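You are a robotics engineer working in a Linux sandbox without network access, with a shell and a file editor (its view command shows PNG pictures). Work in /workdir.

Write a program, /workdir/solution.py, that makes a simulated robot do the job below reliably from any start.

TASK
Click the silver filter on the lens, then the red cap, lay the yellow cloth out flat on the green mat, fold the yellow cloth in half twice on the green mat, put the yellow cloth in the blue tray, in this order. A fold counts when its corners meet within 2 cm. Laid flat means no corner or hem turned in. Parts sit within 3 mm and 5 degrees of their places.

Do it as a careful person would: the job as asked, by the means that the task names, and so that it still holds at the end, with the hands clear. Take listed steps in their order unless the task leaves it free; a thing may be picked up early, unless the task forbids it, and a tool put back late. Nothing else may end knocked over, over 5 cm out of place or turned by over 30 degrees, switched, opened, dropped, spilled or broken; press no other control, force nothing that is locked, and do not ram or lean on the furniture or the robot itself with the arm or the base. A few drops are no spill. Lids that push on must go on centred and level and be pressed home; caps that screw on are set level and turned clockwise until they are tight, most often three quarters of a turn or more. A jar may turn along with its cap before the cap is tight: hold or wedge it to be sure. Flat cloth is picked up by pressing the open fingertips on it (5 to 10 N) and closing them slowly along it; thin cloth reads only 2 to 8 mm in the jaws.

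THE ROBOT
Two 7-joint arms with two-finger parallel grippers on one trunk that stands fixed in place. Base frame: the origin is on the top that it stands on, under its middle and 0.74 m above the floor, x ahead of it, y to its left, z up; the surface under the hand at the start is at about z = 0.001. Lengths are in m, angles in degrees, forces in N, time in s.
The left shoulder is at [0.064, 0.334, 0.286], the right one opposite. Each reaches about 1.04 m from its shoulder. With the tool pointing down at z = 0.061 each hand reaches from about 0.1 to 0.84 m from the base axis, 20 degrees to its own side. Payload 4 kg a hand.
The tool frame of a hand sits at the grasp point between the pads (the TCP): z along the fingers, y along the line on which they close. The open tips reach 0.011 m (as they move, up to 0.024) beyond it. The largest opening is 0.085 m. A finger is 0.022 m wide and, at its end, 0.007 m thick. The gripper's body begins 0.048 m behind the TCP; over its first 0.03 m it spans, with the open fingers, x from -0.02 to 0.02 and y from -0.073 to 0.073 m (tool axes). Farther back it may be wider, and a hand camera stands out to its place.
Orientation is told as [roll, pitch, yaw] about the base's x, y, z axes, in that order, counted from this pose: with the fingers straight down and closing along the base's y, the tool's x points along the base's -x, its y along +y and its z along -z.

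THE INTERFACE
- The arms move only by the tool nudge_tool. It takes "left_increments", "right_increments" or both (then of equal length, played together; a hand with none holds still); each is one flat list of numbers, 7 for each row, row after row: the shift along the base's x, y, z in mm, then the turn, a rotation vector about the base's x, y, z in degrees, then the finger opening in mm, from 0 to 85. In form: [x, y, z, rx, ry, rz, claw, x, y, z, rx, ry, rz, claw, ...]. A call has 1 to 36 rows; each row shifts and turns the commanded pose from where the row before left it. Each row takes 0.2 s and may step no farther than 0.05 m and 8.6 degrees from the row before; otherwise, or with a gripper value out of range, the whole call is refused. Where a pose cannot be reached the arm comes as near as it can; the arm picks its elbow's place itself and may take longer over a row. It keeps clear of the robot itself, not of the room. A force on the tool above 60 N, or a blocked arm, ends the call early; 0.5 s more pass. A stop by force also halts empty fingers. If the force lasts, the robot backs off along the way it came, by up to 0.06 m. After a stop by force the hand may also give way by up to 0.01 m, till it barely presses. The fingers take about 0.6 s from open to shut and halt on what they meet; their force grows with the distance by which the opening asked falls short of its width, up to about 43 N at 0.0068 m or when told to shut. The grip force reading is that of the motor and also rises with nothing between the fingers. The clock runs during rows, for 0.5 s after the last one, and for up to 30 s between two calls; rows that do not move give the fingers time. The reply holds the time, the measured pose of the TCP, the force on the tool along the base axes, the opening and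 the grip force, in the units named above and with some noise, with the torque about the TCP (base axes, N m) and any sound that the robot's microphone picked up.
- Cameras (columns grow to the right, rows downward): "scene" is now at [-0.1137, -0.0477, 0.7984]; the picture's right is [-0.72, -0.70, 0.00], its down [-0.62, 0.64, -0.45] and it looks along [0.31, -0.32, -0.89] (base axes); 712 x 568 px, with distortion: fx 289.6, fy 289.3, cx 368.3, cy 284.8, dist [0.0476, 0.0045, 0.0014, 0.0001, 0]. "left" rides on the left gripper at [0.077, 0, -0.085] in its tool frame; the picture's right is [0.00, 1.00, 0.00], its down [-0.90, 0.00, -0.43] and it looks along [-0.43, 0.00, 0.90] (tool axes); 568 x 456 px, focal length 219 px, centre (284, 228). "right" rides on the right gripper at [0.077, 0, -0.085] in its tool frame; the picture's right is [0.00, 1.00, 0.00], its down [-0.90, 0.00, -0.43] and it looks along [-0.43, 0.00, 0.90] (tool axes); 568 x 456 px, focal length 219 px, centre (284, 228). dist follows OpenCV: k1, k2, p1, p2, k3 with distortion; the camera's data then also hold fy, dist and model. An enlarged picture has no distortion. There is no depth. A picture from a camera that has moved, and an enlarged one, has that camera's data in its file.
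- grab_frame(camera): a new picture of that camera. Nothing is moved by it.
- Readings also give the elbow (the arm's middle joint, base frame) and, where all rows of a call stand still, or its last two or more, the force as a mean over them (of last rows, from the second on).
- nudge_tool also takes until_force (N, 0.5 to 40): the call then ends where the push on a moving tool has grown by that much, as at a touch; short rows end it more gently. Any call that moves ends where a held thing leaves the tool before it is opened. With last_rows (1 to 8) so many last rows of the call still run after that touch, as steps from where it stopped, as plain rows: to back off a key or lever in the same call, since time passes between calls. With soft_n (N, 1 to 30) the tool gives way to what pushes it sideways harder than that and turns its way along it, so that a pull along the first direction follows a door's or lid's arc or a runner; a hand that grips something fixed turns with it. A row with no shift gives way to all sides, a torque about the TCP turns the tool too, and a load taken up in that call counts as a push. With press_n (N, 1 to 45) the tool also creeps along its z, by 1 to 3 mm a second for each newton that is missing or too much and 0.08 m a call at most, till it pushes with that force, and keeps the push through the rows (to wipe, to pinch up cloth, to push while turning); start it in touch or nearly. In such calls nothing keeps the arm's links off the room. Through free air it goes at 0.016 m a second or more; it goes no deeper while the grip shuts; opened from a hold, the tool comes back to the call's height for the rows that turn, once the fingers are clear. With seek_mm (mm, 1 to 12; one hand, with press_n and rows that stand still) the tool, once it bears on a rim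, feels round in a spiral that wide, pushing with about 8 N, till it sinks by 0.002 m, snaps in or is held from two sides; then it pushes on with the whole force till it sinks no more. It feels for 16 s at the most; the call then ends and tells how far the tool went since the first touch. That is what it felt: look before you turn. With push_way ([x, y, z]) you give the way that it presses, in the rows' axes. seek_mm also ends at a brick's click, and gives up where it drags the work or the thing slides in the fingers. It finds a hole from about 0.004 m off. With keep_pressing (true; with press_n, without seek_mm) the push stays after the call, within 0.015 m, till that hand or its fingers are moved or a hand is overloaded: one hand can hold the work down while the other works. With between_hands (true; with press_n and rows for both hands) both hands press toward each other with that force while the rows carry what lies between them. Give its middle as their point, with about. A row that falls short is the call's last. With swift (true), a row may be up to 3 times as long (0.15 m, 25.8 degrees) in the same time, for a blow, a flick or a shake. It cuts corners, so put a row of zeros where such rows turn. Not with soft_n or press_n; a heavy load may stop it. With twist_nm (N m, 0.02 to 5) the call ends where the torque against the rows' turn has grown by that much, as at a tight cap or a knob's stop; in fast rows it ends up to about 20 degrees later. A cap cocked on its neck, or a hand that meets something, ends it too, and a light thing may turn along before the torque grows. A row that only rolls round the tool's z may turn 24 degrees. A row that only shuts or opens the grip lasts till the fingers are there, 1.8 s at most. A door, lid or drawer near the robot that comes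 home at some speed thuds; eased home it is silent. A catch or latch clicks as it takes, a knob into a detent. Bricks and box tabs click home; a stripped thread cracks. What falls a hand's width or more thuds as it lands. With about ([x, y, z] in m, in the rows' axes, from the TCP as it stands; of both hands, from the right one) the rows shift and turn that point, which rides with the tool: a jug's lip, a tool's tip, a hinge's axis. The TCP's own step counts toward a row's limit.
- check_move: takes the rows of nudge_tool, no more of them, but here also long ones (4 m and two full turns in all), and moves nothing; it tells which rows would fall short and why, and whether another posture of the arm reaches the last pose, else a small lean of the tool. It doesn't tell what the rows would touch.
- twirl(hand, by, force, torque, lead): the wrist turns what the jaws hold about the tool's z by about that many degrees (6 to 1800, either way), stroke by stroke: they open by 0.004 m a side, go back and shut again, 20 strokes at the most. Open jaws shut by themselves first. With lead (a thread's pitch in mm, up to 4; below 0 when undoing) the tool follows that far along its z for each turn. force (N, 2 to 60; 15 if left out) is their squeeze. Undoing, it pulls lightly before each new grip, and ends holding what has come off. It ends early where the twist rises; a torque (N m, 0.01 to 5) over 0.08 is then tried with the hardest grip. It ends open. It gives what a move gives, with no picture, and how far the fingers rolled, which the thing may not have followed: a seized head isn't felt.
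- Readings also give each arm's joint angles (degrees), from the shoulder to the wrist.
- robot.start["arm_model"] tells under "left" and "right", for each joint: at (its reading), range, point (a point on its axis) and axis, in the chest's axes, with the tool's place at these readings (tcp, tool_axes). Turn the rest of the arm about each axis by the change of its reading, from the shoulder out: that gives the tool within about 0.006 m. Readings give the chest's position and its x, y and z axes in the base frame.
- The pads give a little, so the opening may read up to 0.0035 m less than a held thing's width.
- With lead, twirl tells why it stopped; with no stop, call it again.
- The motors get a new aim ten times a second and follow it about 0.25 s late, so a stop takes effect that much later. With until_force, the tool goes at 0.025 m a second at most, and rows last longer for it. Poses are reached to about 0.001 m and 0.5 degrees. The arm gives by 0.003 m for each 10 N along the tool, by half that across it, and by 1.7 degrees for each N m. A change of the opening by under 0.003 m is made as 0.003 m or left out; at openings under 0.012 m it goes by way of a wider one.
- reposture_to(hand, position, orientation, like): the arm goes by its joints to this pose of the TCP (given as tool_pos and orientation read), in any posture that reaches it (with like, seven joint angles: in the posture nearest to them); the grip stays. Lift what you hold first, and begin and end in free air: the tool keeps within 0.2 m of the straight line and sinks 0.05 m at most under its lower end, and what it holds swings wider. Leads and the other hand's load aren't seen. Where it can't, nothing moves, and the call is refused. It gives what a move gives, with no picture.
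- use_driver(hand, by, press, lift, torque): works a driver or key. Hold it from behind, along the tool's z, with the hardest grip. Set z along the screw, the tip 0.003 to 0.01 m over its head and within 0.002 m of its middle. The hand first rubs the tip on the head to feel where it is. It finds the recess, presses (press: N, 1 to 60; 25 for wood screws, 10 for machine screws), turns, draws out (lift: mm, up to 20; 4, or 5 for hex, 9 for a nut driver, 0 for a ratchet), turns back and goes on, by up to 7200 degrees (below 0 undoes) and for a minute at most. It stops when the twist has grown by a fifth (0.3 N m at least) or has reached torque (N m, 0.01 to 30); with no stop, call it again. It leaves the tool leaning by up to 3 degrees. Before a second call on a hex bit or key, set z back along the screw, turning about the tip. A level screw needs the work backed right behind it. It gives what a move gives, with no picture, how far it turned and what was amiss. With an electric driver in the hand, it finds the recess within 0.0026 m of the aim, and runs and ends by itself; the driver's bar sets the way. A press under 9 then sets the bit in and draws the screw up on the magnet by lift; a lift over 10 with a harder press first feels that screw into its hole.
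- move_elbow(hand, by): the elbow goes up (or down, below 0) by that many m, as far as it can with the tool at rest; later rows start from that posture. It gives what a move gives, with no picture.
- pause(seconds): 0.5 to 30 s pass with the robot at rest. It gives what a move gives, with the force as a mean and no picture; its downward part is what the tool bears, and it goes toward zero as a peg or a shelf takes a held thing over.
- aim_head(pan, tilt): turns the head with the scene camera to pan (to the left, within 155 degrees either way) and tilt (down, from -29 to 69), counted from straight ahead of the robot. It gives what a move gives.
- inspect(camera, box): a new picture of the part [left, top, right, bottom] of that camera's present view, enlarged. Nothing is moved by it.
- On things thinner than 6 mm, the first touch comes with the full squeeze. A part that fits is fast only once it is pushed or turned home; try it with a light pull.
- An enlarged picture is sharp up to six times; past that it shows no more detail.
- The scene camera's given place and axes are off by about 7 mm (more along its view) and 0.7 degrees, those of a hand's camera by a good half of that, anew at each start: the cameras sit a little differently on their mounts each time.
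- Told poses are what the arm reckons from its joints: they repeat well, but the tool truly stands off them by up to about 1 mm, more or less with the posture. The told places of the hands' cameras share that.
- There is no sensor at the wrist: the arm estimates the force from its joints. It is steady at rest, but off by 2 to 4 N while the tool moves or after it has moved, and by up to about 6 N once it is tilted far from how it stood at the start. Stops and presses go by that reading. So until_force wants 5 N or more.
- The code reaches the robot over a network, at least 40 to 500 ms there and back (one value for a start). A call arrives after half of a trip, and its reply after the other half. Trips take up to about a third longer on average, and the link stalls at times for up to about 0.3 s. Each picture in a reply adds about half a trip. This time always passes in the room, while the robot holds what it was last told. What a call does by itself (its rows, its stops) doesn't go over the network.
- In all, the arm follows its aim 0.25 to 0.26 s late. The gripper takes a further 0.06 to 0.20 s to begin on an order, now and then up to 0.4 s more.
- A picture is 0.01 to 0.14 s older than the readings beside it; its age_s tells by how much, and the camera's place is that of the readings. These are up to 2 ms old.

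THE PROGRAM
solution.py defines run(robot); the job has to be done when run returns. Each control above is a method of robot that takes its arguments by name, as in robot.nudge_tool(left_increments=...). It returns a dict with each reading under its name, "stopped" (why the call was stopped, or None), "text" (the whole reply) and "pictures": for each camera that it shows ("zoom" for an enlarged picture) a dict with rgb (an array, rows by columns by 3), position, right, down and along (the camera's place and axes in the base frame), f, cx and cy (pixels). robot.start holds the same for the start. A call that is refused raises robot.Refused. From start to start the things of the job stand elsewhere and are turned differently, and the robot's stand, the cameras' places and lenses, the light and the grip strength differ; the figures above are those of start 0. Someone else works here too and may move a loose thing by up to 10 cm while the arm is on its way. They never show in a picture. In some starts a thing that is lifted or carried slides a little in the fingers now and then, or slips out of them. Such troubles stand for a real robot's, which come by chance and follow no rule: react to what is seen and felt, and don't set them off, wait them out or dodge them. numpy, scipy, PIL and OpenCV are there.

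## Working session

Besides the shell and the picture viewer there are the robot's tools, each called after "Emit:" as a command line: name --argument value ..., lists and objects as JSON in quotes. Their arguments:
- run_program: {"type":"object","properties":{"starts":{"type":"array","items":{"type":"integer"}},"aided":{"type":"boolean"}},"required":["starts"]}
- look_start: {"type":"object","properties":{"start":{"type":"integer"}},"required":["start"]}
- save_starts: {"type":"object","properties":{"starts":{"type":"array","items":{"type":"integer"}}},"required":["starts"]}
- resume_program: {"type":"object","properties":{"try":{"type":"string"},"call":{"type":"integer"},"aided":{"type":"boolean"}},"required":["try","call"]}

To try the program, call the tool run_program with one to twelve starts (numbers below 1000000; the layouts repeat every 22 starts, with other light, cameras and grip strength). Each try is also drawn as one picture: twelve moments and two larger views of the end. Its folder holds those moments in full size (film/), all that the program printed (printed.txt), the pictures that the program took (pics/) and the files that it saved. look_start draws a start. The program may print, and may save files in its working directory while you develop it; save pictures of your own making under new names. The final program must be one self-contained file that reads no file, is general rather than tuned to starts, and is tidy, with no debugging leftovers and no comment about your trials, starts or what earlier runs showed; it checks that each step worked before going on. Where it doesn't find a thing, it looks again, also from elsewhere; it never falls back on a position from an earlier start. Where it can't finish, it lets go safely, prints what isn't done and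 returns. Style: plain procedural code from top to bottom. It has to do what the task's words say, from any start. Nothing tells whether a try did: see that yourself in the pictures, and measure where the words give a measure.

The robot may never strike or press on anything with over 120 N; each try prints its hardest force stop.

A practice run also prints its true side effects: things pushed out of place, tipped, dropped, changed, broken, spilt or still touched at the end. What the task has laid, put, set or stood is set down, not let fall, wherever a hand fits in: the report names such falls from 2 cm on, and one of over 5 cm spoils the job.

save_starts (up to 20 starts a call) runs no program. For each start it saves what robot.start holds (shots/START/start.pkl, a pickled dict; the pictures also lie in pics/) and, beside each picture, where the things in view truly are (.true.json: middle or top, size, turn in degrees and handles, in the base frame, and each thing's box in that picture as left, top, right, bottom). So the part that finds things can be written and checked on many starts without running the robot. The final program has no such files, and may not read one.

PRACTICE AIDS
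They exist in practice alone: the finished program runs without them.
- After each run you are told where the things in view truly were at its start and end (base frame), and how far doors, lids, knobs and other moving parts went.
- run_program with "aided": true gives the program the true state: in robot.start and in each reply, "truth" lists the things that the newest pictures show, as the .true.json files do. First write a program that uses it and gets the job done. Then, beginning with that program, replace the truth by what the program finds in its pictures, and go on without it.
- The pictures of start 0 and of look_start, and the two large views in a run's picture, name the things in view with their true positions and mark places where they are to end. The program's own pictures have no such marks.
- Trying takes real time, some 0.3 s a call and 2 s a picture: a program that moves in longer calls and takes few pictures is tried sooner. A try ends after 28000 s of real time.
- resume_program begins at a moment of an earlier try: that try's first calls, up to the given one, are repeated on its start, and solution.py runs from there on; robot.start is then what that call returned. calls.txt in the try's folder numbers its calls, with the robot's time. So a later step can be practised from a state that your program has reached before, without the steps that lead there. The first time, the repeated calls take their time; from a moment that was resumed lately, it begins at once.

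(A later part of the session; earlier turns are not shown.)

Emit:
run_program --starts '[1,5,9,15,18,21]' --aided true

```text
start 1: the program ran to its end; ended at 529 s after 145 calls; force stops 0; side effects: none; picture: runs/067_start1/film.png
truly, at the start (base frame, m): zoom lens middle [0.279, -0.128, 0.033], turned 11.0 degrees; silver filter middle [0.104, -0.129, 0.011], turned -93.0 degrees; red cap middle [0.191, -0.051, 0.007], turned -89.0 degrees; yellow cloth middle [0.192, -0.42, 0.012], its own corners [[0.036, -0.458, 0.015], [0.142, -0.629, 0.003], [0.293, -0.351, 0.003], [0.306, -0.248, 0.01]], 43% lying open; green mat top [0.228, -0.43, 0.002], turned 90.0 degrees; lens tray top [0.116, -0.829, 0.004], turned -92.0 degrees; white stock carton middle [0.563, -0.24, 0.03], turned -86.0 degrees; dust blower middle [0.568, -0.37, 0.063], turned 90.0 degrees; white stock carton middle [0.558, -0.6, 0.038], turned -84.0 degrees; dusting brush middle [0.549, -0.481, 0.004], turned -65.0 degrees; wiring chart middle [0.517, 0.315, 0.133], turned -90.0 degrees; white stock carton middle [0.57, -0.678, 0.038], turned -93.0 degrees
truly, at the end (base frame, m): zoom lens middle [0.279, -0.128, 0.033], turned 11.0 degrees; silver filter middle [0.104, -0.129, 0.011], turned -93.0 degrees; red cap middle [0.191, -0.051, 0.007], turned -89.0 degrees; yellow cloth middle [0.264, -0.399, 0.008], its own corners [[0.378, -0.596, 0.012], [0.157, -0.544, 0.004], [0.185, -0.22, 0.005], [0.448, -0.255, 0.009]], 76% lying open; green mat top [0.228, -0.43, 0.002], turned 90.0 degrees; lens tray top [0.116, -0.829, 0.004], turned -92.0 degrees; wiring chart middle [0.517, 0.315, 0.133], turned -90.0 degrees; dust blower middle [0.568, -0.37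, 0.063], turned 90.0 degrees; dusting brush middle [0.549, -0.481, 0.004], turned -65.0 degrees; white stock carton middle [0.558, -0.6, 0.038], turned -84.0 degrees; blue patch plug middle [0.138, 0.095, 0.008], turned -25.0 degrees; white stock carton middle [0.563, -0.24, 0.03], turned -86.0 degrees; green patch plug middle [0.103, 0.12, 0.008], turned -25.0 degrees
  16 see_cloth #9 (a0.430,[201,340,138,310],(0.43,[[36,-458,15],[142,-629,3],[293,-351,3],[306,-248,10]]))
    draw_open [(79,-461,94,-1,21),(266,-267,113,0,0)]   TROUBLE 34 the cloth or the tray has been moved [([0.08,-0.487,0.068,94,-1,21],0.0479,0.1),([0.266,-0.268,0.072,113,0,0],0.0483,0.0)]
  58 see_cloth #23 (a0.430,[200,341,137,310],(0.43,[[36,-458,15],[142,-629,3],[293,-351,3],[306,-248,10]]))
    draw_open [(79,-460,83,3,24),(266,-267,113,0,0)] [31, 31]
  144 see_cloth #46 (a0.723,[292,280,258,331],(0.69,[[185,-547,3],[433,-520,3],[319,-214,3],[184,-207,25]]))
    draw_open [(397,-493,230,0,0),(333,-258,194,0,0)]   TROUBLE 169 the cloth or the tray has been moved [([0.397,-0.493,0.071,230,0,0],0.0483,0.1),([0.334,-0.258,0.073,194,0,0],0.0483,0.1)]
  201 see_cloth #60 (a0.723,[288,284,256,331],(0.69,[[185,-547,3],[433,-520,3],[319,-214,3],[184,-207,25]]))
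    draw_open [(398,-492,51,0,0),(333,-258,194,0,0)] [37, 112]
  281 see_cloth #82 (a0.637,[281,297,371,218],(0.59,[[398,-486,6],[177,-521,3],[152,-222,8],[315,-204,3]]))
    draw_open [(363,-461,235,0,0),(276,-226,120,0,0)] miss ['right'] [24, 31]
  385 see_cloth #108 (a0.790,[270,339,269,341],(0.77,[[175,-563,7],[377,-532,3],[386,-198,3],[178,-249,4]]))
    draw_open [(353,-514,239,0,0),(356,-233,137,0,0)]   TROUBLE 407 the cloth or the tray has been moved [([0.353,-0.514,0.072,240,0,0],0.0483,0.1),([0.357,-0.233,0.072,137,0,0],0.049,0.0)]
  437 see_cloth #122 (a0.789,[270,338,270,339],(0.77,[[175,-563,7],[377,-532,3],[386,-198,3],[178,-249,4]]))
    draw_open [(353,-512,241,0,0),(356,-232,137,0,0)] [31, 37]
  see_cloth (a0.772,[244,350,307,342],(0.76,[[378,-596,12],[157,-544,4],[185,-220,5],[448,-255,9]]))
NOT DONE
  TRUE end [[378,-596,12],[157,-544,4],[185,-220,5],[448,-255,9]] 0.76

start 5: the program ran to its end; ended at 332 s after 116 calls; force stops 0; side effects: none; picture: runs/067_start5/film.png
truly, at the start (base frame, m): zoom lens middle [0.299, -0.083, 0.033], turned -56.0 degrees; silver filter middle [0.148, -0.071, 0.011], turned -176.0 degrees; red cap middle [0.052, -0.103, 0.007], turned 61.0 degrees; yellow cloth middle [0.249, -0.392, 0.012], its own corners [[0.138, -0.507, 0.015], [0.318, -0.596, 0.003], [0.3, -0.281, 0.003], [0.255, -0.186, 0.01]], 42% lying open; green mat top [0.228, -0.43, 0.002], turned 90.0 degrees; lens tray top [0.142, -0.843, 0.004], turned -88.0 degrees; white stock carton middle [0.558, -0.6, 0.038], turned -84.0 degrees; dusting brush middle [0.549, -0.481, 0.004], turned -65.0 degrees; white stock carton middle [0.57, -0.678, 0.038], turned -93.0 degrees; dust blower middle [0.568, -0.37, 0.063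], turned 90.0 degrees; white stock carton middle [0.558, -0.756, 0.038], turned -88.0 degrees; white stock carton middle [0.563, -0.24, 0.03], turned -86.0 degrees; white stock carton middle [0.57, -0.834, 0.038], turned -99.0 degrees; wiring chart middle [0.517, 0.315, 0.133], turned -90.0 degrees
truly, at the end (base frame, m): zoom lens middle [0.299, -0.083, 0.033], turned -56.0 degrees; silver filter middle [0.148, -0.071, 0.011], turned -176.0 degrees; red cap middle [0.052, -0.103, 0.007], turned 61.0 degrees; yellow cloth middle [0.255, -0.35, 0.008], its own corners [[0.152, -0.524, 0.003], [0.436, -0.501, 0.003], [0.339, -0.19, 0.003], [0.183, -0.185, 0.012]], 72% lying open; green mat top [0.228, -0.43, 0.002], turned 90.0 degrees; wiring chart middle [0.517, 0.315, 0.133], turned -90.0 degrees; dust blower middle [0.568, -0.37, 0.063], turned 90.0 degrees; dusting brush middle [0.549, -0.481, 0.004], turned -65.0 degrees; white stock carton middle [0.558, -0.6, 0.038], turned -84.0 degrees; white stock carton middle [0.563, -0.24, 0.03], turned -86.0 degrees; blue patch plug middle [0.138, 0.095, 0.008], turned -25.0 degrees; green patch plug middle [0.103, 0.12, 0.008], turned -25.0 degrees
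  13 see_cloth #9 (a0.439,[202,345,137,312],(0.42,[[138,-507,15],[318,-596,3],[300,-281,3],[255,-186,10]]))
    draw_open [(173,-485,117,-5,11),(230,-224,143,0,0)]   TROUBLE 30 the cloth or the tray has been moved [([0.18,-0.498,0.071,117,-5,11],0.0479,0.0),([0.229,-0.223,0.072,143,0,0],0.0483,0.0)]
  52 see_cloth #23 (a0.439,[204,344,137,311],(0.42,[[138,-507,15],[318,-596,3],[300,-281,3],[255,-186,10]]))
    draw_open [(173,-486,117,-5,11),(230,-223,-36,0,0)]   TROUBLE 66 the cloth or the tray has been moved [([0.179,-0.499,0.07,118,-6,11],0.0479,0.0),([0.23,-0.223,0.072,-36,0,0],0.0483,0.0)]
  87 see_cloth #37 (a0.439,[202,345,137,311],(0.42,[[138,-507,15],[318,-596,3],[300,-281,3],[255,-186,10]]))
    draw_open [(173,-486,117,-6,11),(230,-223,144,0,0)]   TROUBLE 104 the cloth or the tray has been moved [([0.18,-0.499,0.07,117,-6,11],0.0479,0.1),([0.229,-0.224,0.073,144,0,0],0.0483,0.0)]
  126 see_cloth #51 (a0.440,[204,343,138,312],(0.42,[[138,-507,15],[318,-596,3],[300,-281,3],[255,-186,10]]))
    draw_open [(174,-487,118,-6,11),(230,-223,144,0,0)]   TROUBLE 143 the cloth or the tray has been moved [([0.181,-0.499,0.071,118,-6,11],0.0479,0.0),([0.23,-0.223,0.073,144,0,0],0.0483,0.1)]
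  166 see_cloth #65 (a0.439,[204,345,136,312],(0.42,[[138,-507,15],[318,-596,3],[300,-281,3],[255,-186,10]]))
    draw_open [(174,-486,118,-6,11),(229,-223,-38,0,0)]   TROUBLE 180 the cloth or the tray has been moved [([0.18,-0.499,0.071,119,-6,11],0.0479,0.0),([0.229,-0.223,0.072,-38,0,0],0.0483,0.0)]
  201 see_cloth #79 (a0.439,[204,344,139,310],(0.42,[[138,-507,15],[318,-596,3],[300,-281,3],[255,-186,10]]))
    draw_open [(174,-487,118,-6,11),(230,-223,144,0,0)] [24, 38]
  279 see_cloth #101 (a0.746,[299,264,276,338],(0.72,[[152,-524,3],[436,-501,3],[339,-190,3],[183,-185,12]]))
    draw_open [(399,-473,230,0,0),(341,-236,184,0,0)]   TROUBLE 301 the cloth or the tray has been moved [([0.399,-0.473,0.072,230,0,0],0.0483,0.1),([0.341,-0.236,0.072,184,0,0],0.0479,0.1)]
  see_cloth (a0.745,[299,318,221,335],(0.72,[[152,-524,3],[436,-501,3],[339,-190,3],[183,-185,12]]))
NOT DONE
  TRUE end [[152,-524,3],[436,-501,3],[339,-190,3],[183,-185,12]] 0.72

start 9: the program ran to its end; ended at 492 s after 141 calls; force stops 0; side effects: none; picture: runs/067_start9/film.png
truly, at the start (base frame, m): zoom lens middle [0.22, -0.1, 0.033], turned -141.0 degrees; silver filter middle [0.315, -0.089, 0.011], turned 118.0 degrees; red cap middle [0.056, -0.096, 0.007], turned 95.0 degrees; yellow cloth middle [0.198, -0.467, 0.012], its own corners [[0.061, -0.549, 0.015], [0.211, -0.681, 0.003], [0.276, -0.372, 0.003], [0.259, -0.27, 0.011]], 43% lying open; green mat top [0.228, -0.43, 0.002], turned 90.0 degrees; lens tray top [0.137, -0.838, 0.004], turned -89.0 degrees; white stock carton middle [0.558, -0.6, 0.038], turned -84.0 degrees; white stock carton middle [0.57, -0.678, 0.038], turned -93.0 degrees; dusting brush middle [0.548, -0.481, 0.004],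 turned -65.0 degrees; dust blower middle [0.568, -0.37, 0.063], turned 90.0 degrees; white stock carton middle [0.558, -0.756, 0.038], turned -88.0 degrees; white stock carton middle [0.563, -0.24, 0.03], turned -86.0 degrees; white stock carton middle [0.57, -0.834, 0.038], turned -99.0 degrees; wiring chart middle [0.517, 0.315, 0.133], turned -90.0 degrees
truly, at the end (base frame, m): zoom lens middle [0.22, -0.1, 0.033], turned -141.0 degrees; silver filter middle [0.315, -0.089, 0.011], turned 118.0 degrees; red cap middle [0.056, -0.096, 0.007], turned 95.0 degrees; yellow cloth middle [0.248, -0.36, 0.005], its own corners [[0.416, -0.538, 0.005], [0.172, -0.502, 0.004], [0.175, -0.21, 0.015], [0.41, -0.189, 0.01]], 79% lying open; green mat top [0.228, -0.43, 0.002], turned 90.0 degrees; lens tray top [0.137, -0.838, 0.004], turned -89.0 degrees; wiring chart middle [0.517, 0.315, 0.133], turned -90.0 degrees; dust blower middle [0.568, -0.37, 0.063], turned 90.0 degrees; dusting brush middle [0.548, -0.481, 0.004], turned -65.0 degrees; white stock carton middle [0.558, -0.6, 0.038], turned -84.0 degrees; white stock carton middle [0.563, -0.24, 0.03], turned -86.0 degrees; blue patch plug middle [0.138, 0.095, 0.008], turned -25.0 degrees; green patch plug middle [0.103, 0.12, 0.008], turned -25.0 degrees
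  19 see_cloth #11 (a0.426,[201,346,134,310],(0.43,[[61,-549,15],[211,-681,3],[276,-372,3],[259,-270,11]]))
    draw_open [(100,-539,108,-3,9),(223,-301,126,0,0)] miss ['right'] [23, 33]
   ! 67.4 ['stopped in row 5 (right hand): the held thing left the tool; the commanded pose is now the measured one']
  TROUBLE 67 the cloth has slipped from the fingers [([0.094,-0.55,0.08,109,0,1],0.0,0.0),([0.228,-0.294,0.079,127,0,0],0.0026,15.2)]
  96 see_cloth #34 (a0.397,[195,348,122,289],(0.4,[[73,-517,3],[202,-671,3],[276,-371,3],[248,-273,6]]))
    draw_open [(121,-519,98,-1,9),(225,-307,204,0,0)]   TROUBLE 118 the cloth or the tray has been moved [([0.123,-0.53,0.071,98,-1,9],0.0485,0.0),([0.225,-0.307,0.072,205,0,0],0.0479,0.0)]
  151 see_cloth #50 (a0.398,[197,352,121,289],(0.4,[[73,-517,3],[202,-671,3],[276,-371,3],[248,-273,6]]))
    draw_open [(150,-614,57,0,0),(225,-306,205,0,0)]   TROUBLE 170 the cloth or the tray has been moved [([0.149,-0.613,0.072,57,0,0],0.0485,0.0),([0.225,-0.307,0.073,206,0,0],0.0479,0.0)]
  202 see_cloth #66 (a0.398,[197,352,121,290],(0.4,[[73,-517,3],[202,-671,3],[276,-371,3],[248,-273,6]]))
    draw_open [(150,-614,239,0,0),(226,-306,203,0,0)]   TROUBLE 228 the cloth or the tray has been moved [([0.15,-0.614,0.072,239,0,0],0.0485,0.1),([0.227,-0.306,0.072,203,0,0],0.0479,0.1)]
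  268 see_cloth #82 (a0.398,[198,350,125,286],(0.4,[[73,-517,3],[202,-671,3],[276,-371,3],[248,-273,6]]))
    draw_open [(150,-613,57,0,0),(225,-306,205,0,0)] [26, 36]
  351 see_cloth #104 (a0.419,[262,293,233,221],(0.41,[[192,-421,3],[207,-562,3],[337,-304,4],[158,-157,20]]))
    draw_open [(179,-528,231,6,7),(291,-317,104,0,0)]   TROUBLE 374 the cloth or the tray has been moved [([0.171,-0.537,0.072,231,6,7],0.0485,0.0),([0.291,-0.316,0.072,104,0,0],0.0479,0.0)]
  403 see_cloth #118 (a0.420,[268,292,234,224],(0.41,[[192,-421,3],[207,-562,3],[337,-304,4],[158,-157,20]]))
    draw_open [(186,-523,194,-9,-2),(291,-316,104,0,0)] [26, 23]
  see_cloth (a0.805,[292,348,276,347],(0.79,[[416,-538,5],[172,-502,4],[175,-210,15],[410,-189,10]]))
NOT DONE
  TRUE end [[416,-538,5],[172,-502,4],[175,-210,15],[410,-189,10]] 0.79

start 15: the program ran to its end; ended at 473 s after 149 calls; force stops 0; side effects: none; picture: runs/067_start15/film.png
truly, at the start (base frame, m): zoom lens middle [0.247, -0.045, 0.034], turned 142.0 degrees; silver filter middle [0.051, 0.086, 0.011], turned 100.0 degrees; red cap middle [0.146, 0.046, 0.007], turned -160.0 degrees; yellow cloth middle [0.268, -0.36, 0.012], its own corners [[0.114, -0.404, 0.015], [0.227, -0.571, 0.003], [0.367, -0.287, 0.003], [0.376, -0.183, 0.011]], 43% lying open; green mat top [0.228, -0.33, 0.002], turned 90.0 degrees; lens tray top [0.156, -0.736, 0.004], turned -89.0 degrees; white stock carton middle [0.558, -0.5, 0.038], turned -84.0 degrees; white stock carton middle [0.57, -0.578, 0.038], turned -93.0 degrees; white stock carton middle [0.563, -0.14, 0.03], turned -86.0 degrees; white stock carton middle [0.558, -0.656, 0.038], turned -88.0 degrees; dust blower middle [0.568, -0.27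, 0.063], turned 90.0 degrees; dusting brush middle [0.548, -0.381, 0.004], turned -65.0 degrees; white stock carton middle [0.57, -0.734, 0.038], turned -99.0 degrees
truly, at the end (base frame, m): zoom lens middle [0.247, -0.045, 0.034], turned 142.0 degrees; silver filter middle [0.051, 0.086, 0.011], turned 100.0 degrees; red cap middle [0.146, 0.046, 0.007], turned -160.0 degrees; yellow cloth middle [0.153, -0.734, 0.016], its own corners [[0.26, -0.603, 0.037], [0.061, -0.836, 0.005], [0.063, -0.849, 0.013], [0.069, -0.843, 0.018]], 32% lying open; green mat top [0.228, -0.33, 0.002], turned 90.0 degrees; lens tray top [0.156, -0.746, 0.004], turned -87.0 degrees; wiring chart middle [0.517, 0.415, 0.133], turned -90.0 degrees; blue tray middle [0.156, -0.746, 0.014], turned -87.0 degrees; white stock carton middle [0.558, -0.656, 0.038], turned -88.0 degrees; white stock carton middle [0.57, -0.578, 0.038], turned -93.0 degrees; white stock carton middle [0.558, -0.5, 0.038], turned -84.0 degrees; blue patch plug middle [0.138, 0.195, 0.008], turned -25.0 degrees; white stock carton middle [0.57, -0.734, 0.038], turned -99.0 degrees; green patch plug middle [0.103, 0.22, 0.008], turned -25.0 degrees; yellow patch plug middle [0.068, 0.175, 0.008], turned -25.0 degrees
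  14 see_cloth #9 (a0.433,[204,344,135,312],(0.43,[[114,-404,15],[227,-571,3],[367,-287,3],[376,-183,11]]))
    draw_open [(155,-405,97,-3,27),(336,-206,119,0,0)] [24, 32]
  92 see_cloth #32 (a0.705,[286,330,216,319],(0.69,[[143,-486,3],[418,-472,3],[328,-149,3],[169,-149,8]]))
    lay_out [(386,-446,274,0,0),(322,-189,123,0,0)]   TROUBLE 113 the cloth or the tray has been moved [([0.386,-0.447,0.072,275,0,0],0.0484,0.1),([0.321,-0.189,0.072,123,0,0],0.048,0.1)]
  141 see_cloth #46 (a0.705,[287,333,215,319],(0.69,[[143,-486,3],[418,-472,3],[328,-149,3],[169,-149,8]]))
    lay_out [(386,-446,275,0,0),(321,-188,123,0,0)] [32, 28]
  218 see_cloth #69 (a1.009,[345,353,345,353],(0.99,[[111,-516,3],[460,-504,5],[457,-157,6],[109,-161,3]]))
    fold [(427,-459,271,0,0),(424,-206,271,0,0)] [71, 28]
  306 see_cloth #93 (a0.521,[172,360,180,349],(0.51,[[274,-517,3],[277,-510,15],[262,-167,14],[268,-165,3]]))
    fold [(281,-195,362,0,0),(420,-181,182,0,0)] [60, 32]
  384 see_cloth #116 (a0.263,[176,176,181,166],(0.26,[[261,-346,3],[260,-339,6],[259,-348,15],[269,-341,21]]))
    into_tray [(279,-312,181,-6,0)] [32]
  439 see_cloth #138 (a0.312,[179,217,235,170],(0.32,[[260,-603,37],[61,-836,5],[63,-849,13],[69,-843,18]]))
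  TROUBLE 439 the cloth's corners are out of reach [([0.3,-0.61,0.3,90,0,-20],0.0848,0.1),([0.33,0.28,0.33,90,0,0],0.0237,0.1)]
  see_cloth (a0.312,[180,215,238,168],(0.32,[[260,-603,37],[61,-836,5],[63,-849,13],[69,-843,18]]))
NOT DONE
  TRUE end [[260,-603,37],[61,-836,5],[63,-849,13],[69,-843,18]] 0.32

start 18: the program ran to its end; ended at 410 s after 120 calls; force stops 0; side effects: none; picture: runs/067_start18/film.png
truly, at the start (base frame, m): zoom lens middle [0.27, 0.001, 0.033], turned -32.0 degrees; silver filter middle [0.131, 0.046, 0.011], turned -63.0 degrees; red cap middle [0.123, -0.033, 0.007], turned 92.0 degrees; yellow cloth middle [0.273, -0.311, 0.012], its own corners [[0.165, -0.428, 0.015], [0.347, -0.512, 0.003], [0.32, -0.197, 0.003], [0.274, -0.104, 0.01]], 43% lying open; green mat top [0.228, -0.33, 0.002], turned 90.0 degrees; lens tray top [0.137, -0.74, 0.004], turned -87.0 degrees; white stock carton middle [0.558, -0.5, 0.038], turned -84.0 degrees; white stock carton middle [0.57, -0.578, 0.038], turned -93.0 degrees; white stock carton middle [0.563, -0.14, 0.03], turned -86.0 degrees; white stock carton middle [0.558, -0.656, 0.038], turned -88.0 degrees; dusting brush middle [0.548, -0.381, 0.004], turned -65.0 degrees; dust blower middle [0.568, -0.27, 0.063], turned 90.0 degrees; white stock carton middle [0.57, -0.734, 0.038], turned -99.0 degrees
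truly, at the end (base frame, m): zoom lens middle [0.27, 0.001, 0.033], turned -32.0 degrees; silver filter middle [0.131, 0.046, 0.011], turned -63.0 degrees; red cap middle [0.123, -0.033, 0.007], turned 92.0 degrees; yellow cloth middle [0.257, -0.314, 0.009], its own corners [[0.171, -0.486, 0.003], [0.437, -0.467, 0.003], [0.348, -0.152, 0.003], [0.174, -0.143, 0.014]], 70% lying open; green mat top [0.228, -0.33, 0.002], turned 90.0 degrees; lens tray top [0.137, -0.74, 0.004], turned -87.0 degrees; wiring chart middle [0.517, 0.415, 0.133], turned -90.0 degrees; white stock carton middle [0.558, -0.5, 0.038], turned -84.0 degrees; blue patch plug middle [0.138, 0.195, 0.008], turned -25.0 degrees; dusting brush middle [0.548, -0.381, 0.004], turned -65.0 degrees; dust blower middle [0.568, -0.27, 0.063], turned 90.0 degrees; green patch plug middle [0.103, 0.22, 0.008], turned -25.0 degrees; white stock carton middle [0.57, -0.578, 0.038], turned -93.0 degrees; yellow patch plug middle [0.068, 0.175, 0.008], turned -25.0 degrees
  26 see_cloth #12 (a0.440,[202,343,142,312],(0.43,[[165,-428,15],[347,-512,3],[320,-197,3],[274,-104,10]]))
    draw_open [(201,-405,121,-9,15),(250,-142,-35,0,0)] [43, 49]
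  102 see_cloth #35 (a0.727,[310,326,227,316],(0.7,[[171,-486,3],[437,-467,3],[348,-152,3],[174,-143,14]]))
    lay_out [(406,-443,274,0,0),(347,-190,126,0,0)]   TROUBLE 123 the cloth or the tray has been moved [([0.407,-0.443,0.072,274,0,0],0.0481,0.0),([0.347,-0.19,0.072,126,0,0],0.0483,0.0)]
  152 see_cloth #49 (a0.727,[312,324,228,315],(0.7,[[171,-486,3],[437,-467,3],[348,-152,3],[174,-143,14]]))
    lay_out [(407,-441,277,0,0),(346,-191,126,0,0)]   TROUBLE 174 the cloth or the tray has been moved [([0.407,-0.44,0.072,278,0,0],0.0481,0.1),([0.346,-0.19,0.072,126,0,0],0.0483,0.0)]
  204 see_cloth #63 (a0.728,[309,265,280,315],(0.7,[[171,-486,3],[437,-467,3],[348,-152,3],[174,-143,14]]))
    lay_out [(406,-443,274,0,0),(346,-189,127,0,0)]   TROUBLE 225 the cloth or the tray has been moved [([0.406,-0.442,0.071,273,0,0],0.0481,0.2),([0.346,-0.189,0.073,127,0,0],0.0489,0.1)]
  254 see_cloth #77 (a0.728,[312,324,230,315],(0.7,[[171,-486,3],[437,-467,3],[348,-152,3],[174,-143,14]]))
    lay_out [(407,-441,277,0,0),(346,-189,126,0,0)]   TROUBLE 276 the cloth or the tray has been moved [([0.406,-0.441,0.072,277,0,0],0.0481,0.1),([0.346,-0.189,0.072,126,0,0],0.0483,0.0)]
  305 see_cloth #91 (a0.728,[310,325,229,317],(0.7,[[171,-486,3],[437,-467,3],[348,-152,3],[174,-143,14]]))
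    lay_out [(407,-441,277,0,0),(346,-189,127,0,0)]   TROUBLE 326 the cloth or the tray has been moved [([0.407,-0.441,0.072,277,0,0],0.0481,0.1),([0.345,-0.19,0.072,127,0,0],0.0483,0.0)]
  356 see_cloth #105 (a0.728,[311,324,230,315],(0.7,[[171,-486,3],[437,-467,3],[348,-152,3],[174,-143,14]]))
    lay_out [(407,-441,276,0,0),(347,-190,126,0,0)]   TROUBLE 378 the cloth or the tray has been moved [([0.407,-0.441,0.072,277,0,0],0.0481,0.0),([0.346,-0.189,0.072,127,0,0],0.0483,0.0)]
  see_cloth (a0.727,[307,325,231,314],(0.7,[[171,-486,3],[437,-467,3],[348,-152,3],[174,-143,14]]))
NOT DONE
  TRUE end [[171,-486,3],[437,-467,3],[348,-152,3],[174,-143,14]] 0.7

start 21: the program ran to its end; ended at 357 s after 124 calls; force stops 0; side effects: none; picture: runs/067_start21/film.png
truly, at the start (base frame, m): zoom lens middle [0.221, -0.414, 0.033], turned -91.0 degrees; silver filter middle [0.351, -0.466, 0.011], turned 24.0 degrees; red cap middle [0.262, -0.517, 0.007], turned 67.0 degrees; yellow cloth middle [0.142, -0.064, 0.012], its own corners [[0.24, 0.064, 0.015], [0.051, 0.131, 0.003], [0.105, -0.181, 0.003], [0.16, -0.269, 0.011]], 43% lying open; green mat top [0.172, -0.07, 0.002], turned -90.0 degrees; lens tray top [0.306, 0.344, 0.004], turned 88.0 degrees; red patch plug middle [0.402, -0.585, 0.008], turned 155.0 degrees; white patch plug middle [0.367, -0.63, 0.008], turned 155.0 degrees; yellow patch plug middle [0.332, -0.575, 0.008], turned 155.0 degrees; green patch plug middle [0.297, -0.62, 0.008], turned 155.0 degrees; blue patch plug middle [0.262, -0.595, 0.008], turned 155.0 degrees
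truly, at the end (base frame, m): zoom lens middle [0.221, -0.414, 0.033], turned -91.0 degrees; silver filter middle [0.351, -0.466, 0.011], turned 24.0 degrees; red cap middle [0.262, -0.517, 0.007], turned 67.0 degrees; yellow cloth middle [0.142, -0.064, 0.012], its own corners [[0.24, 0.064, 0.015], [0.051, 0.131, 0.003], [0.105, -0.181, 0.003], [0.16, -0.269, 0.011]], 43% lying open; green mat top [0.172, -0.07, 0.002], turned -90.0 degrees; lens tray top [0.306, 0.344, 0.004], turned 88.0 degrees; blue tray middle [0.306, 0.344, 0.014], turned 88.0 degrees
  32 see_cloth #11 (a0.452,[142,313,199,347],(0.43,[[240,64,15],[51,131,3],[105,-181,3],[160,-269,11]]))
    draw_open [(166,-226,185,-21,-2),(200,36,128,0,0)]   TROUBLE 50 the cloth or the tray has been moved [([0.189,-0.224,0.067,185,-21,-2],0.048,0.1),([0.2,0.036,0.072,128,0,0],0.0485,0.0)]
  76 see_cloth #27 (a0.452,[141,313,199,347],(0.43,[[240,64,15],[51,131,3],[105,-181,3],[160,-269,11]]))
    draw_open [(166,-227,186,-21,-2),(198,37,129,0,0)]   TROUBLE 94 the cloth or the tray has been moved [([0.19,-0.224,0.068,187,-21,-3],0.048,0.1),([0.198,0.036,0.071,129,0,0],0.0485,0.1)]
  120 see_cloth #43 (a0.451,[139,314,199,349],(0.43,[[240,64,15],[51,131,3],[105,-181,3],[160,-269,11]]))
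    draw_open [(175,-229,343,-23,7),(200,36,128,0,0)]   TROUBLE 147 the cloth or the tray has been moved [([0.202,-0.237,0.066,343,-23,7],0.048,0.0),([0.201,0.035,0.072,128,0,0],0.0485,0.0)]
  177 see_cloth #59 (a0.453,[140,315,197,350],(0.43,[[240,64,15],[51,131,3],[105,-181,3],[160,-269,11]]))
    draw_open [(166,-227,186,-21,-2),(200,35,126,0,0)]   TROUBLE 194 the cloth or the tray has been moved [([0.19,-0.225,0.067,186,-21,-2],0.048,0.1),([0.2,0.035,0.072,126,0,0],0.0485,0.0)]
  221 see_cloth #75 (a0.452,[141,314,199,347],(0.43,[[240,64,15],[51,131,3],[105,-181,3],[160,-269,11]]))
    draw_open [(166,-227,186,-21,-2),(201,36,128,0,0)]   TROUBLE 239 the cloth or the tray has been moved [([0.191,-0.224,0.067,186,-21,-2],0.048,0.0),([0.2,0.036,0.072,128,0,0],0.0485,0.0)]
  266 see_cloth #91 (a0.453,[144,309,200,348],(0.43,[[240,64,15],[51,131,3],[105,-181,3],[160,-269,11]]))
    draw_open [(166,-227,185,-21,-2),(201,35,126,0,0)]   TROUBLE 283 the cloth or the tray has been moved [([0.19,-0.225,0.068,185,-21,-2],0.048,0.0),([0.201,0.035,0.072,126,0,0],0.0485,0.1)]
  310 see_cloth #107 (a0.452,[143,311,200,347],(0.43,[[240,64,15],[51,131,3],[105,-181,3],[160,-269,11]]))
    draw_open [(166,-227,185,-21,-2),(201,35,127,0,0)]   TROUBLE 327 the cloth or the tray has been moved [([0.191,-0.224,0.067,186,-21,-2],0.048,0.0),([0.201,0.035,0.072,127,0,0],0.0485,0.0)]
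  see_cloth (a0.453,[143,312,199,348],(0.43,[[240,64,15],[51,131,3],[105,-181,3],[160,-269,11]]))
NOT DONE
  TRUE end [[240,64,15],[51,131,3],[105,-181,3],[160,-269,11]] 0.43
```

```bash
cd /workdir && ls && ls src dev runs | head -150 && wc -l src/*
```

```text
__pycache__
dev
my
pics
runs
shots
solution.py
src
start0
dev:
base.py
c1.py
c2.py
dbg.py
e1.py
e10.py
e11.py
e12.py
e13.py
e14.py
e15.py
e16.py
e17.py
e18.py
e19.py
e2.py
e20.py
e21.py
e22.py
e3.py
e4.py
e5.py
e6.py
e7.py
e8.py
e9.py
kin.py
last.sh
lay.py
load.py
map.py
mk.sh
mont.py
p1.py
p2.py
p3.py
p4.py
q1.py
q10.py
q11.py
q12.py
q13.py
q2.py
q3.py
q4.py
q5.py
q6.py
q7.py
q8.py
q9.py
show.sh
src_v1
st.py
t1.py
t2.py
t3.py
t4.py
t5.py
t6.py
t7.py
z.sh
zs.sh

runs:
003_start21
004_start0
005_start0
006_start0
007_start0
008_start0
009_start0
010_start0
011_start0
012_start0
013_start0
014_start0
015_start0
016_start0
017_start0
018_start0
019_start0
020_start0
021_start0
022_start0
023_start0
024_start0
025_start0
026_start0
027_start0
028_start0
029_start0
030_start0
031_start0
032_start0
033_start0
034_start0
035_start0
036_start0
037_start0
037_start21
037_start37
037_start48
038_start0
039_start0
039_start10
039_start21
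040_start0
040_start10
040_start21
040_start4
041_start0
041_start18
042_start0
043_start0
043_start18
044_start0
044_start18
044_start21
044_start4
045_start4
046_start18
047_start1
047_start15
047_start18
047_start21
048_start18
049_start18
050_start18
051_start18
052_start21
053_start18
054_start18
055_start15
055_start18
055_start21
056_start18
057_start18
058_start18
059_start18
060_start18
061_start18
062_start18
063_start18
064_start18
065_start18
066_start18
067_start1
067_start15
067_start18
  180 src/a_motion.py
  182 src/b_camera.py
  316 src/c_parts.py
  152 src/d_cloth_vision.py
  342 src/e_cloth.py
   63 src/f_main.py
 1235 total
```

```bash
cd /workdir && cat src/a_motion.py src/b_camera.py
```

```text
"""Click the filter and the cap on the lens, lay the cloth flat, fold it twice and put it in the tray.

A hand's pose is [x, y, z, yaw, lean x, lean y]: the place of the shut fingertips, the turn about the
vertical (0: closing along y) and the way that the fingers lean from straight down, in degrees.
"""
from itertools import permutations, product

import cv2
import numpy as np
from scipy.optimize import least_squares
from scipy.spatial import cKDTree
from scipy.spatial.transform import Rotation

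HANDS = ('right', 'left')
FOOT = {'right': np.array([0.06, -0.33]), 'left': np.array([0.06, 0.33])}
SHOULDER_Z, UPPER_ARM, FOREARM, WRIST_TO_TIP, TCP_TO_TIP = 0.286, 0.421, 0.314, 0.334, 0.024
DOWN = np.diag([-1.0, 1.0, -1.0])
UP = np.array([0.0, 0.0, 1.0])

robot = None
readings = {}
opening = {}


class Trouble(Exception):
    """A step went wrong."""


# ---------------------------------------------------------------- geometry

def unit(degrees):
    return np.array([np.cos(np.radians(degrees)), np.sin(np.radians(degrees))])


def heading(v):
    return float(np.degrees(np.arctan2(v[1], v[0])))


def length(v):
    return float(np.linalg.norm(v))


def direction(v):
    return np.asarray(v, float) / max(length(v), 1e-9)


def wrapped(degrees):
    return (degrees + 180) % 360 - 180


def other(hand):
    return HANDS[1 - HANDS.index(hand)]


def tool_axes(pose):
    lean, spin = (cv2.Rodrigues(np.radians(turn))[0] for turn in ([pose[5], -pose[4], 0.0], [0.0, 0.0, pose[3]]))
    return lean @ spin @ DOWN


def shifted(pose, xy=(0, 0), z=0.0):
    return pose + [xy[0], xy[1], z, 0, 0, 0]


def at_height(pose, z):
    return shifted(pose, z=z - pose[2])


def tip_shortfall(width):
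    """How much higher the fingertips stand at this opening (mm) than when shut, in m."""
    return 0.057 * (0.9947 - np.sqrt(1 - ((width / 2 - 5.86) / 57) ** 2))


# ---------------------------------------------------------------- the arms

def arm_points(hand, pose):
    """Shoulder, elbow and wrist for this pose with the elbow up, and by how much it overtaxes the joints."""
    fingers = tool_axes(pose)[:, 2]
    shoulder = np.array([*FOOT[hand], SHOULDER_Z])
    wrist = pose[:3] - WRIST_TO_TIP * fingers
    span = length(wrist - shoulder)
    along = (wrist - shoulder) / span
    reach = np.clip((UPPER_ARM ** 2 - FOREARM ** 2 + span ** 2) / (2 * span), 0, UPPER_ARM)
    elbow = shoulder + reach * along + np.sqrt(UPPER_ARM ** 2 - reach ** 2) * direction(UP - along[2] * along)
    bend = np.degrees(np.arccos(np.clip(direction(wrist - elbow) @ fingers, -1, 1)))
    spin = pose[3] - heading(along)
    excess = np.maximum([(0.254 - span) / 0.004, (span - 0.71) / 0.002, (bend - 108) / 2,
                         (0.17 - length((wrist - shoulder)[:2])) / 0.005, (abs(spin - 180) - 170) / 1.5], 0)
    return shoulder, elbow, wrist, excess


def azimuth(hand, pose):
    return heading(pose[:2] - WRIST_TO_TIP * tool_axes(pose)[:2, 2] - FOOT[hand])


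def wound(hand, pose):
    """The same pose with its yaw counted within the travel of the last joint."""
    pose = np.array(pose, float)
    pose[3] -= 360 * np.floor((pose[3] - azimuth(hand, pose)) / 360)
    return pose


def where(hand):
    axes = Rotation.from_euler('xyz', readings[hand + '_orientation'], degrees=True).as_matrix() @ DOWN
    fingers = axes[:, 2]
    lean = direction(fingers[:2]) * np.degrees(np.arccos(np.clip(-fingers[2], -1, 1)))
    pose = np.array([*(np.array(readings[hand + '_tool_pos']) + TCP_TO_TIP * fingers), 0, *lean])
    spin = tool_axes(pose).T @ axes
    last_joint = readings[hand + '_joint angles'][6] * (1 if hand == 'right' else -1)
    about = azimuth(hand, pose) + 180 + last_joint
    pose[3] = about + wrapped(heading([spin[1, 1], spin[0, 1]]) - about)
    return pose


def note(reply):
    readings.update(reply)
    return reply


def rows_through(ways, step, turn=8.0):
    """Rows that take the hands in step through their lists of poses; a seventh number sets the opening."""
    last = {hand: where(hand) for hand in ways}
    grip = dict(opening)
    rows = {hand: [] for hand in ways}
    for goals in zip(*ways.values()):
        count = 1
        for hand, goal in zip(ways, goals):
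            change = goal[:6] - last[hand]
            swing = np.hypot(change[3], 1.2 * length(change[4:]))
            count = max(count, np.ceil(length(change[:3]) / step), np.ceil(swing / turn))
        for hand, goal in zip(ways, goals):
            grip[hand] = goal[6] if len(goal) > 6 else grip[hand]
            poses = np.linspace(last[hand], goal[:6], int(count) + 1)
            for a, b in zip(poses, poses[1:]):
                before, after = tool_axes(a), tool_axes(b)
                shift = b[:3] - a[:3] - TCP_TO_TIP * (after - before)[:, 2]
                spin = Rotation.from_matrix(after @ before.T).as_rotvec(degrees=True)
                rows[hand].append([*(1000 * shift), *spin, grip[hand]])
            last[hand] = goal[:6]
    return rows


def increments(rows, first=0):
    return {hand + '_increments': [float(v) for row in rows[hand][first:first + 36] for v in row] for hand in rows}


def play(rows, **options):
    """Runs the rows; tells whether they all ran."""
    for first in range(0, len(next(iter(rows.values()))), 36):
        reply = note(robot.nudge_tool(**increments(rows, first), **options))
        for hand in rows:
            opening[hand] = rows[hand][first:first + 36][-1][6]
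        if reply['stopped'] or 'out of reach' in reply['text']:
            return False
    return True


def move(ways, step=0.04, **options):
    return play(rows_through(ways, step), **options)


def gripping(pose, width):
    return np.append(pose[:6], width)


def elbow_up_joints(hand, pose):
    shoulder, elbow, wrist, _ = arm_points(hand, pose)
    turn = azimuth(hand, pose)
    upper, fore, fingers = (np.degrees(np.arctan2(v[:2] @ unit(turn), v[2])) % 360
                            for v in (elbow - shoulder, wrist - elbow, tool_axes(pose)[:, 2]))
    sign = 1 if hand == 'right' else -1
    spin = np.clip(pose[3] - turn - 180, -172, 172)
    return [float(v) for v in (sign * turn, wrapped(upper), 0, wrapped(fore - upper), 0, fingers - fore, sign * spin)]


def swing(hand, pose):
    """Through free air to the pose, with the elbow up."""
    axes = tool_axes(pose)
    note(robot.reposture_to(hand=hand, position=[float(v) for v in pose[:3] - TCP_TO_TIP * axes[:, 2]],
                            orientation=[float(v) for v in Rotation.from_matrix(axes @ DOWN).as_euler('xyz', True)],
                            like=elbow_up_joints(hand, pose)))


# ---------------------------------------------------------------- cameras

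MAT_Z = 0.002
mounts = {name: np.zeros(6) for name in ('scene',) + HANDS}


def picture(name, aim=None, zoom=1.0):
    """A new picture of a camera, enlarged round the point `aim` if one is given."""
    if aim is None:
        return dict(robot.grab_frame(camera=name)['pictures'][name], name=name)
    pose = where(name)
    axes = tool_axes(pose)
    x, y, z = axes.T @ (np.asarray(aim) - pose[:3]) + [-0.077, 0, 0.085 + TCP_TO_TIP]
    size = np.array([568, 456])
    middle = size / 2 + 219 * np.array([y, -0.9 * x - 0.43 * z]) / max(0.9 * z - 0.43 * x, 0.01)
    corner = np.clip(middle - size / zoom / 2, 0, size - size / zoom)
    box = [int(v) for v in (*corner, *(corner + size / zoom))]
    return dict(robot.inspect(camera=name, box=box)['pictures']['zoom'], name=name)


def camera_pose(pic, mount=None):
    """Place and axes of the camera, corrected for how it really sits on its mount."""
    mount = mounts[pic['name']] if mount is None else mount
    axes = np.column_stack([pic['right'], pic['down'], pic['along']])
    return pic['position'] + axes @ mount[:3], axes @ Rotation.from_rotvec(mount[3:]).as_matrix()


def radial_stretch(pic, flat):
    k1, k2 = pic.get('dist', (0, 0))[:2]
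    r2 = np.sum(flat ** 2, axis=-1, keepdims=True)
    return 1 + k1 * r2 + k2 * r2 ** 2


def to_pixels(pic, points):
    place, axes = camera_pose(pic)
    seen = (np.asarray(points) - place) @ axes
    flat = np.clip(seen[..., :2] / np.maximum(seen[..., 2:], 1e-3), -3, 3)
    return flat * radial_stretch(pic, flat) * pic['f'] + [pic['cx'], pic['cy']] - 0.5


def to_plane(pic, pixels, z, mount=None):
    """Where the rays of these pixels meet the level plane at height z."""
    bent = (np.asarray(pixels) + 0.5 - [pic['cx'], pic['cy']]) / pic['f']
    flat = bent
    for _ in range(5 if 'dist' in pic else 0):
        flat = bent / radial_stretch(pic, flat)
    place, axes = camera_pose(pic, mount)
    rays = flat @ axes[:, :2].T + axes[:, 2]
    return place[:2] + rays[..., :2] * (z - place[2]) / np.minimum(rays[..., 2:], -1e-3)


def sample(pic, points, image=None):
    """Colours (or another image's values) at a grid of points; black where the picture ends."""
    pixels = to_pixels(pic, points).astype(np.float32)
    return cv2.remap(pic['rgb'] if image is None else image, pixels[..., 0], pixels[..., 1], cv2.INTER_LINEAR)


def in_view(pic, points):
    """Whether the points lie in the picture, clear of the camera's own open gripper."""
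    pixels = to_pixels(pic, points)
    inside = np.all((pixels > 1) & (pixels < np.array(pic['rgb'].shape[1::-1]) - 2), axis=-1)
    sideways, downward = np.moveaxis((pixels - [pic['cx'], pic['cy']]) / pic['f'], -1, 0)
    return inside & ((pic['name'] == 'scene') | (downward < np.where(np.abs(sideways) < 0.34, 0.66, 0.15)))


def grid(middle, half, cell, z):
    """Points of a level square; a cell's [column, row] counts along [x, y]."""
    steps = np.arange(-round(half / cell), round(half / cell) + 1) * cell
    x, y = np.meshgrid(middle[0] + steps, middle[1] + steps)
    return np.dstack([x, y, np.full_like(x, z)])


def channels(rgb):
    return [channel.astype(np.float32) + 1 for channel in np.moveaxis(rgb, -1, 0)]


def is_green(rgb):
    r, g, b = channels(rgb)
    return (g > 1.12 * r) & (g > 1.04 * b) & (g > 35)


def is_yellow(rgb):
    r, g, b = channels(rgb)
    glaring = (g > 215) & (r > 0.88 * g) & (g - b > 0.8 * (r - b)) & (b < 0.82 * g)
    return glaring | (2 * g - r - b > 0.2 * g) & (r > 0.93 * g) & (b < 0.66 * g) & (g > 25)


def is_blue(rgb):
    r, g, b = channels(rgb)
    return (b > 1.45 * r) & (b > 1.15 * g) & (b > 35)


def is_red(rgb):
    r, g, b = channels(rgb)
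    return (r > 1.6 * g) & (g < 1.28 * b) & (r > 90)


def is_wood(rgb):
    r, g, b = channels(rgb)
    return (r > 1.1 * g) & (r < 1.6 * g) & (g > 1.12 * b) & (2 * g - r - b < 0.18 * g) & (r > 70)


def is_bare(rgb):
    return is_wood(rgb) | is_green(rgb) | is_yellow(rgb)


def cleaned(mask, size):
    return cv2.morphologyEx(mask.astype(np.uint8), cv2.MORPH_OPEN, np.ones((size, size), np.uint8))


def largest_part(mask):
    count, labels, stats, _ = cv2.connectedComponentsWithStats(mask)
    return (labels == 1 + np.argmax(stats[1:, cv2.CC_STAT_AREA])).astype(np.uint8) if count > 1 else mask


# ---------------------------------------------------------------- mat, tray and the cameras' mounts

def rectangle_around(points):
    """The smallest rectangle round the points: [x, y, turn within 45 degrees, length along x, along y]."""
    (x, y), (a, b), turn = cv2.minAreaRect(np.float32(points))
    quarters = round(turn / 90)
    return np.array([x, y, turn - 90 * quarters, *((b, a) if quarters % 2 else (a, b))])


def outside(rectangle, points):
    """How far the points lie outside the rectangle; negative inside."""
    offset = np.asarray(points) - rectangle[:2]
    along = np.abs(offset @ unit(rectangle[2])) - rectangle[3] / 2
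    across = np.abs(offset @ unit(rectangle[2] + 90)) - rectangle[4] / 2
    return np.maximum(along, across)


def rough_mat(pics):
    points = grid((0.25, 0), 1.0, 0.004, MAT_Z)
    views = [sample(pic, points) for pic in pics]
    green = cleaned(np.any([is_green(view) for view in views], axis=0), 7)
    yellow = cleaned(np.any([is_yellow(view) for view in views], axis=0), 7)
    green &= largest_part(cv2.dilate(green | yellow, np.ones((9, 9), np.uint8)))
    return rectangle_around(points[green > 0][:, :2]) if green.sum() > 4000 else None


def mat_edge_pixels(pic):
    """Pixels, to a fraction, at which the green of the mat meets the wood."""
    rgb = cv2.GaussianBlur(pic['rgb'], (0, 0), 0.8)
    r, g, b = channels(rgb)
    greenness = g - r
    green, wood = cleaned(is_green(rgb), 3) > 0, cleaned(is_wood(rgb), 3) > 0
    found = []
    for step in ((0, 1), (0, -1), (1, 0), (-1, 0)):
        def ahead(image, count):
            return np.roll(image, (-count * step[0], -count * step[1]), axis=(0, 1))
        level = (ahead(greenness, -3) + ahead(greenness, 4)) / 2
        here, there = greenness - level, ahead(greenness, 1) - level
        edge = ahead(green, -3) & ahead(wood, 4) & (here >= 0) & (there < 0)
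        rows, columns = np.nonzero(edge[5:-5, 5:-5])
        part = (here / np.maximum(here - there, 1e-3))[rows + 5, columns + 5]
        found.append(np.column_stack([columns + 5 + step[1] * part, rows + 5 + step[0] * part]))
    return np.vstack(found)[::3]


def calibrate(pics, mat):
    """Finds the mounts, and the mat, for which all pictures agree on the mat's edges."""
    edges = [mat_edge_pixels(pic) for pic in pics]
    spread = np.concatenate([[0.007] * 3 + [0.012] * 3] + [[0.004] * 3 + [0.007] * 3] * 2)

    def misses(values, pic, pixels):
        mount = values[5:].reshape(3, 6)[list(mounts).index(pic['name'])]
        return outside(values[:5], to_plane(pic, pixels, MAT_Z, mount))

    values = np.concatenate([mat, *mounts.values()])
    for gate in (0.04, 0.012, 0.003):
        kept = [(pic, edge[np.abs(misses(values, pic, edge)) < gate]) for pic, edge in zip(pics, edges)]

        def errors(values):
            edge_errors = [misses(values, pic, edge) * (0.3 if 'dist' in pic else 1) for pic, edge in kept]
            return np.concatenate(edge_errors + [0.001 * values[5:] / spread])
        scale = np.concatenate([[0.005, 0.005, 1, 0.005, 0.005], spread])
        values = least_squares(errors, values, loss='soft_l1', f_scale=gate / 4, x_scale=scale, max_nfev=15).x
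    mounts.update(zip(mounts, values[5:].reshape(3, 6)))
    return values[:5]
```

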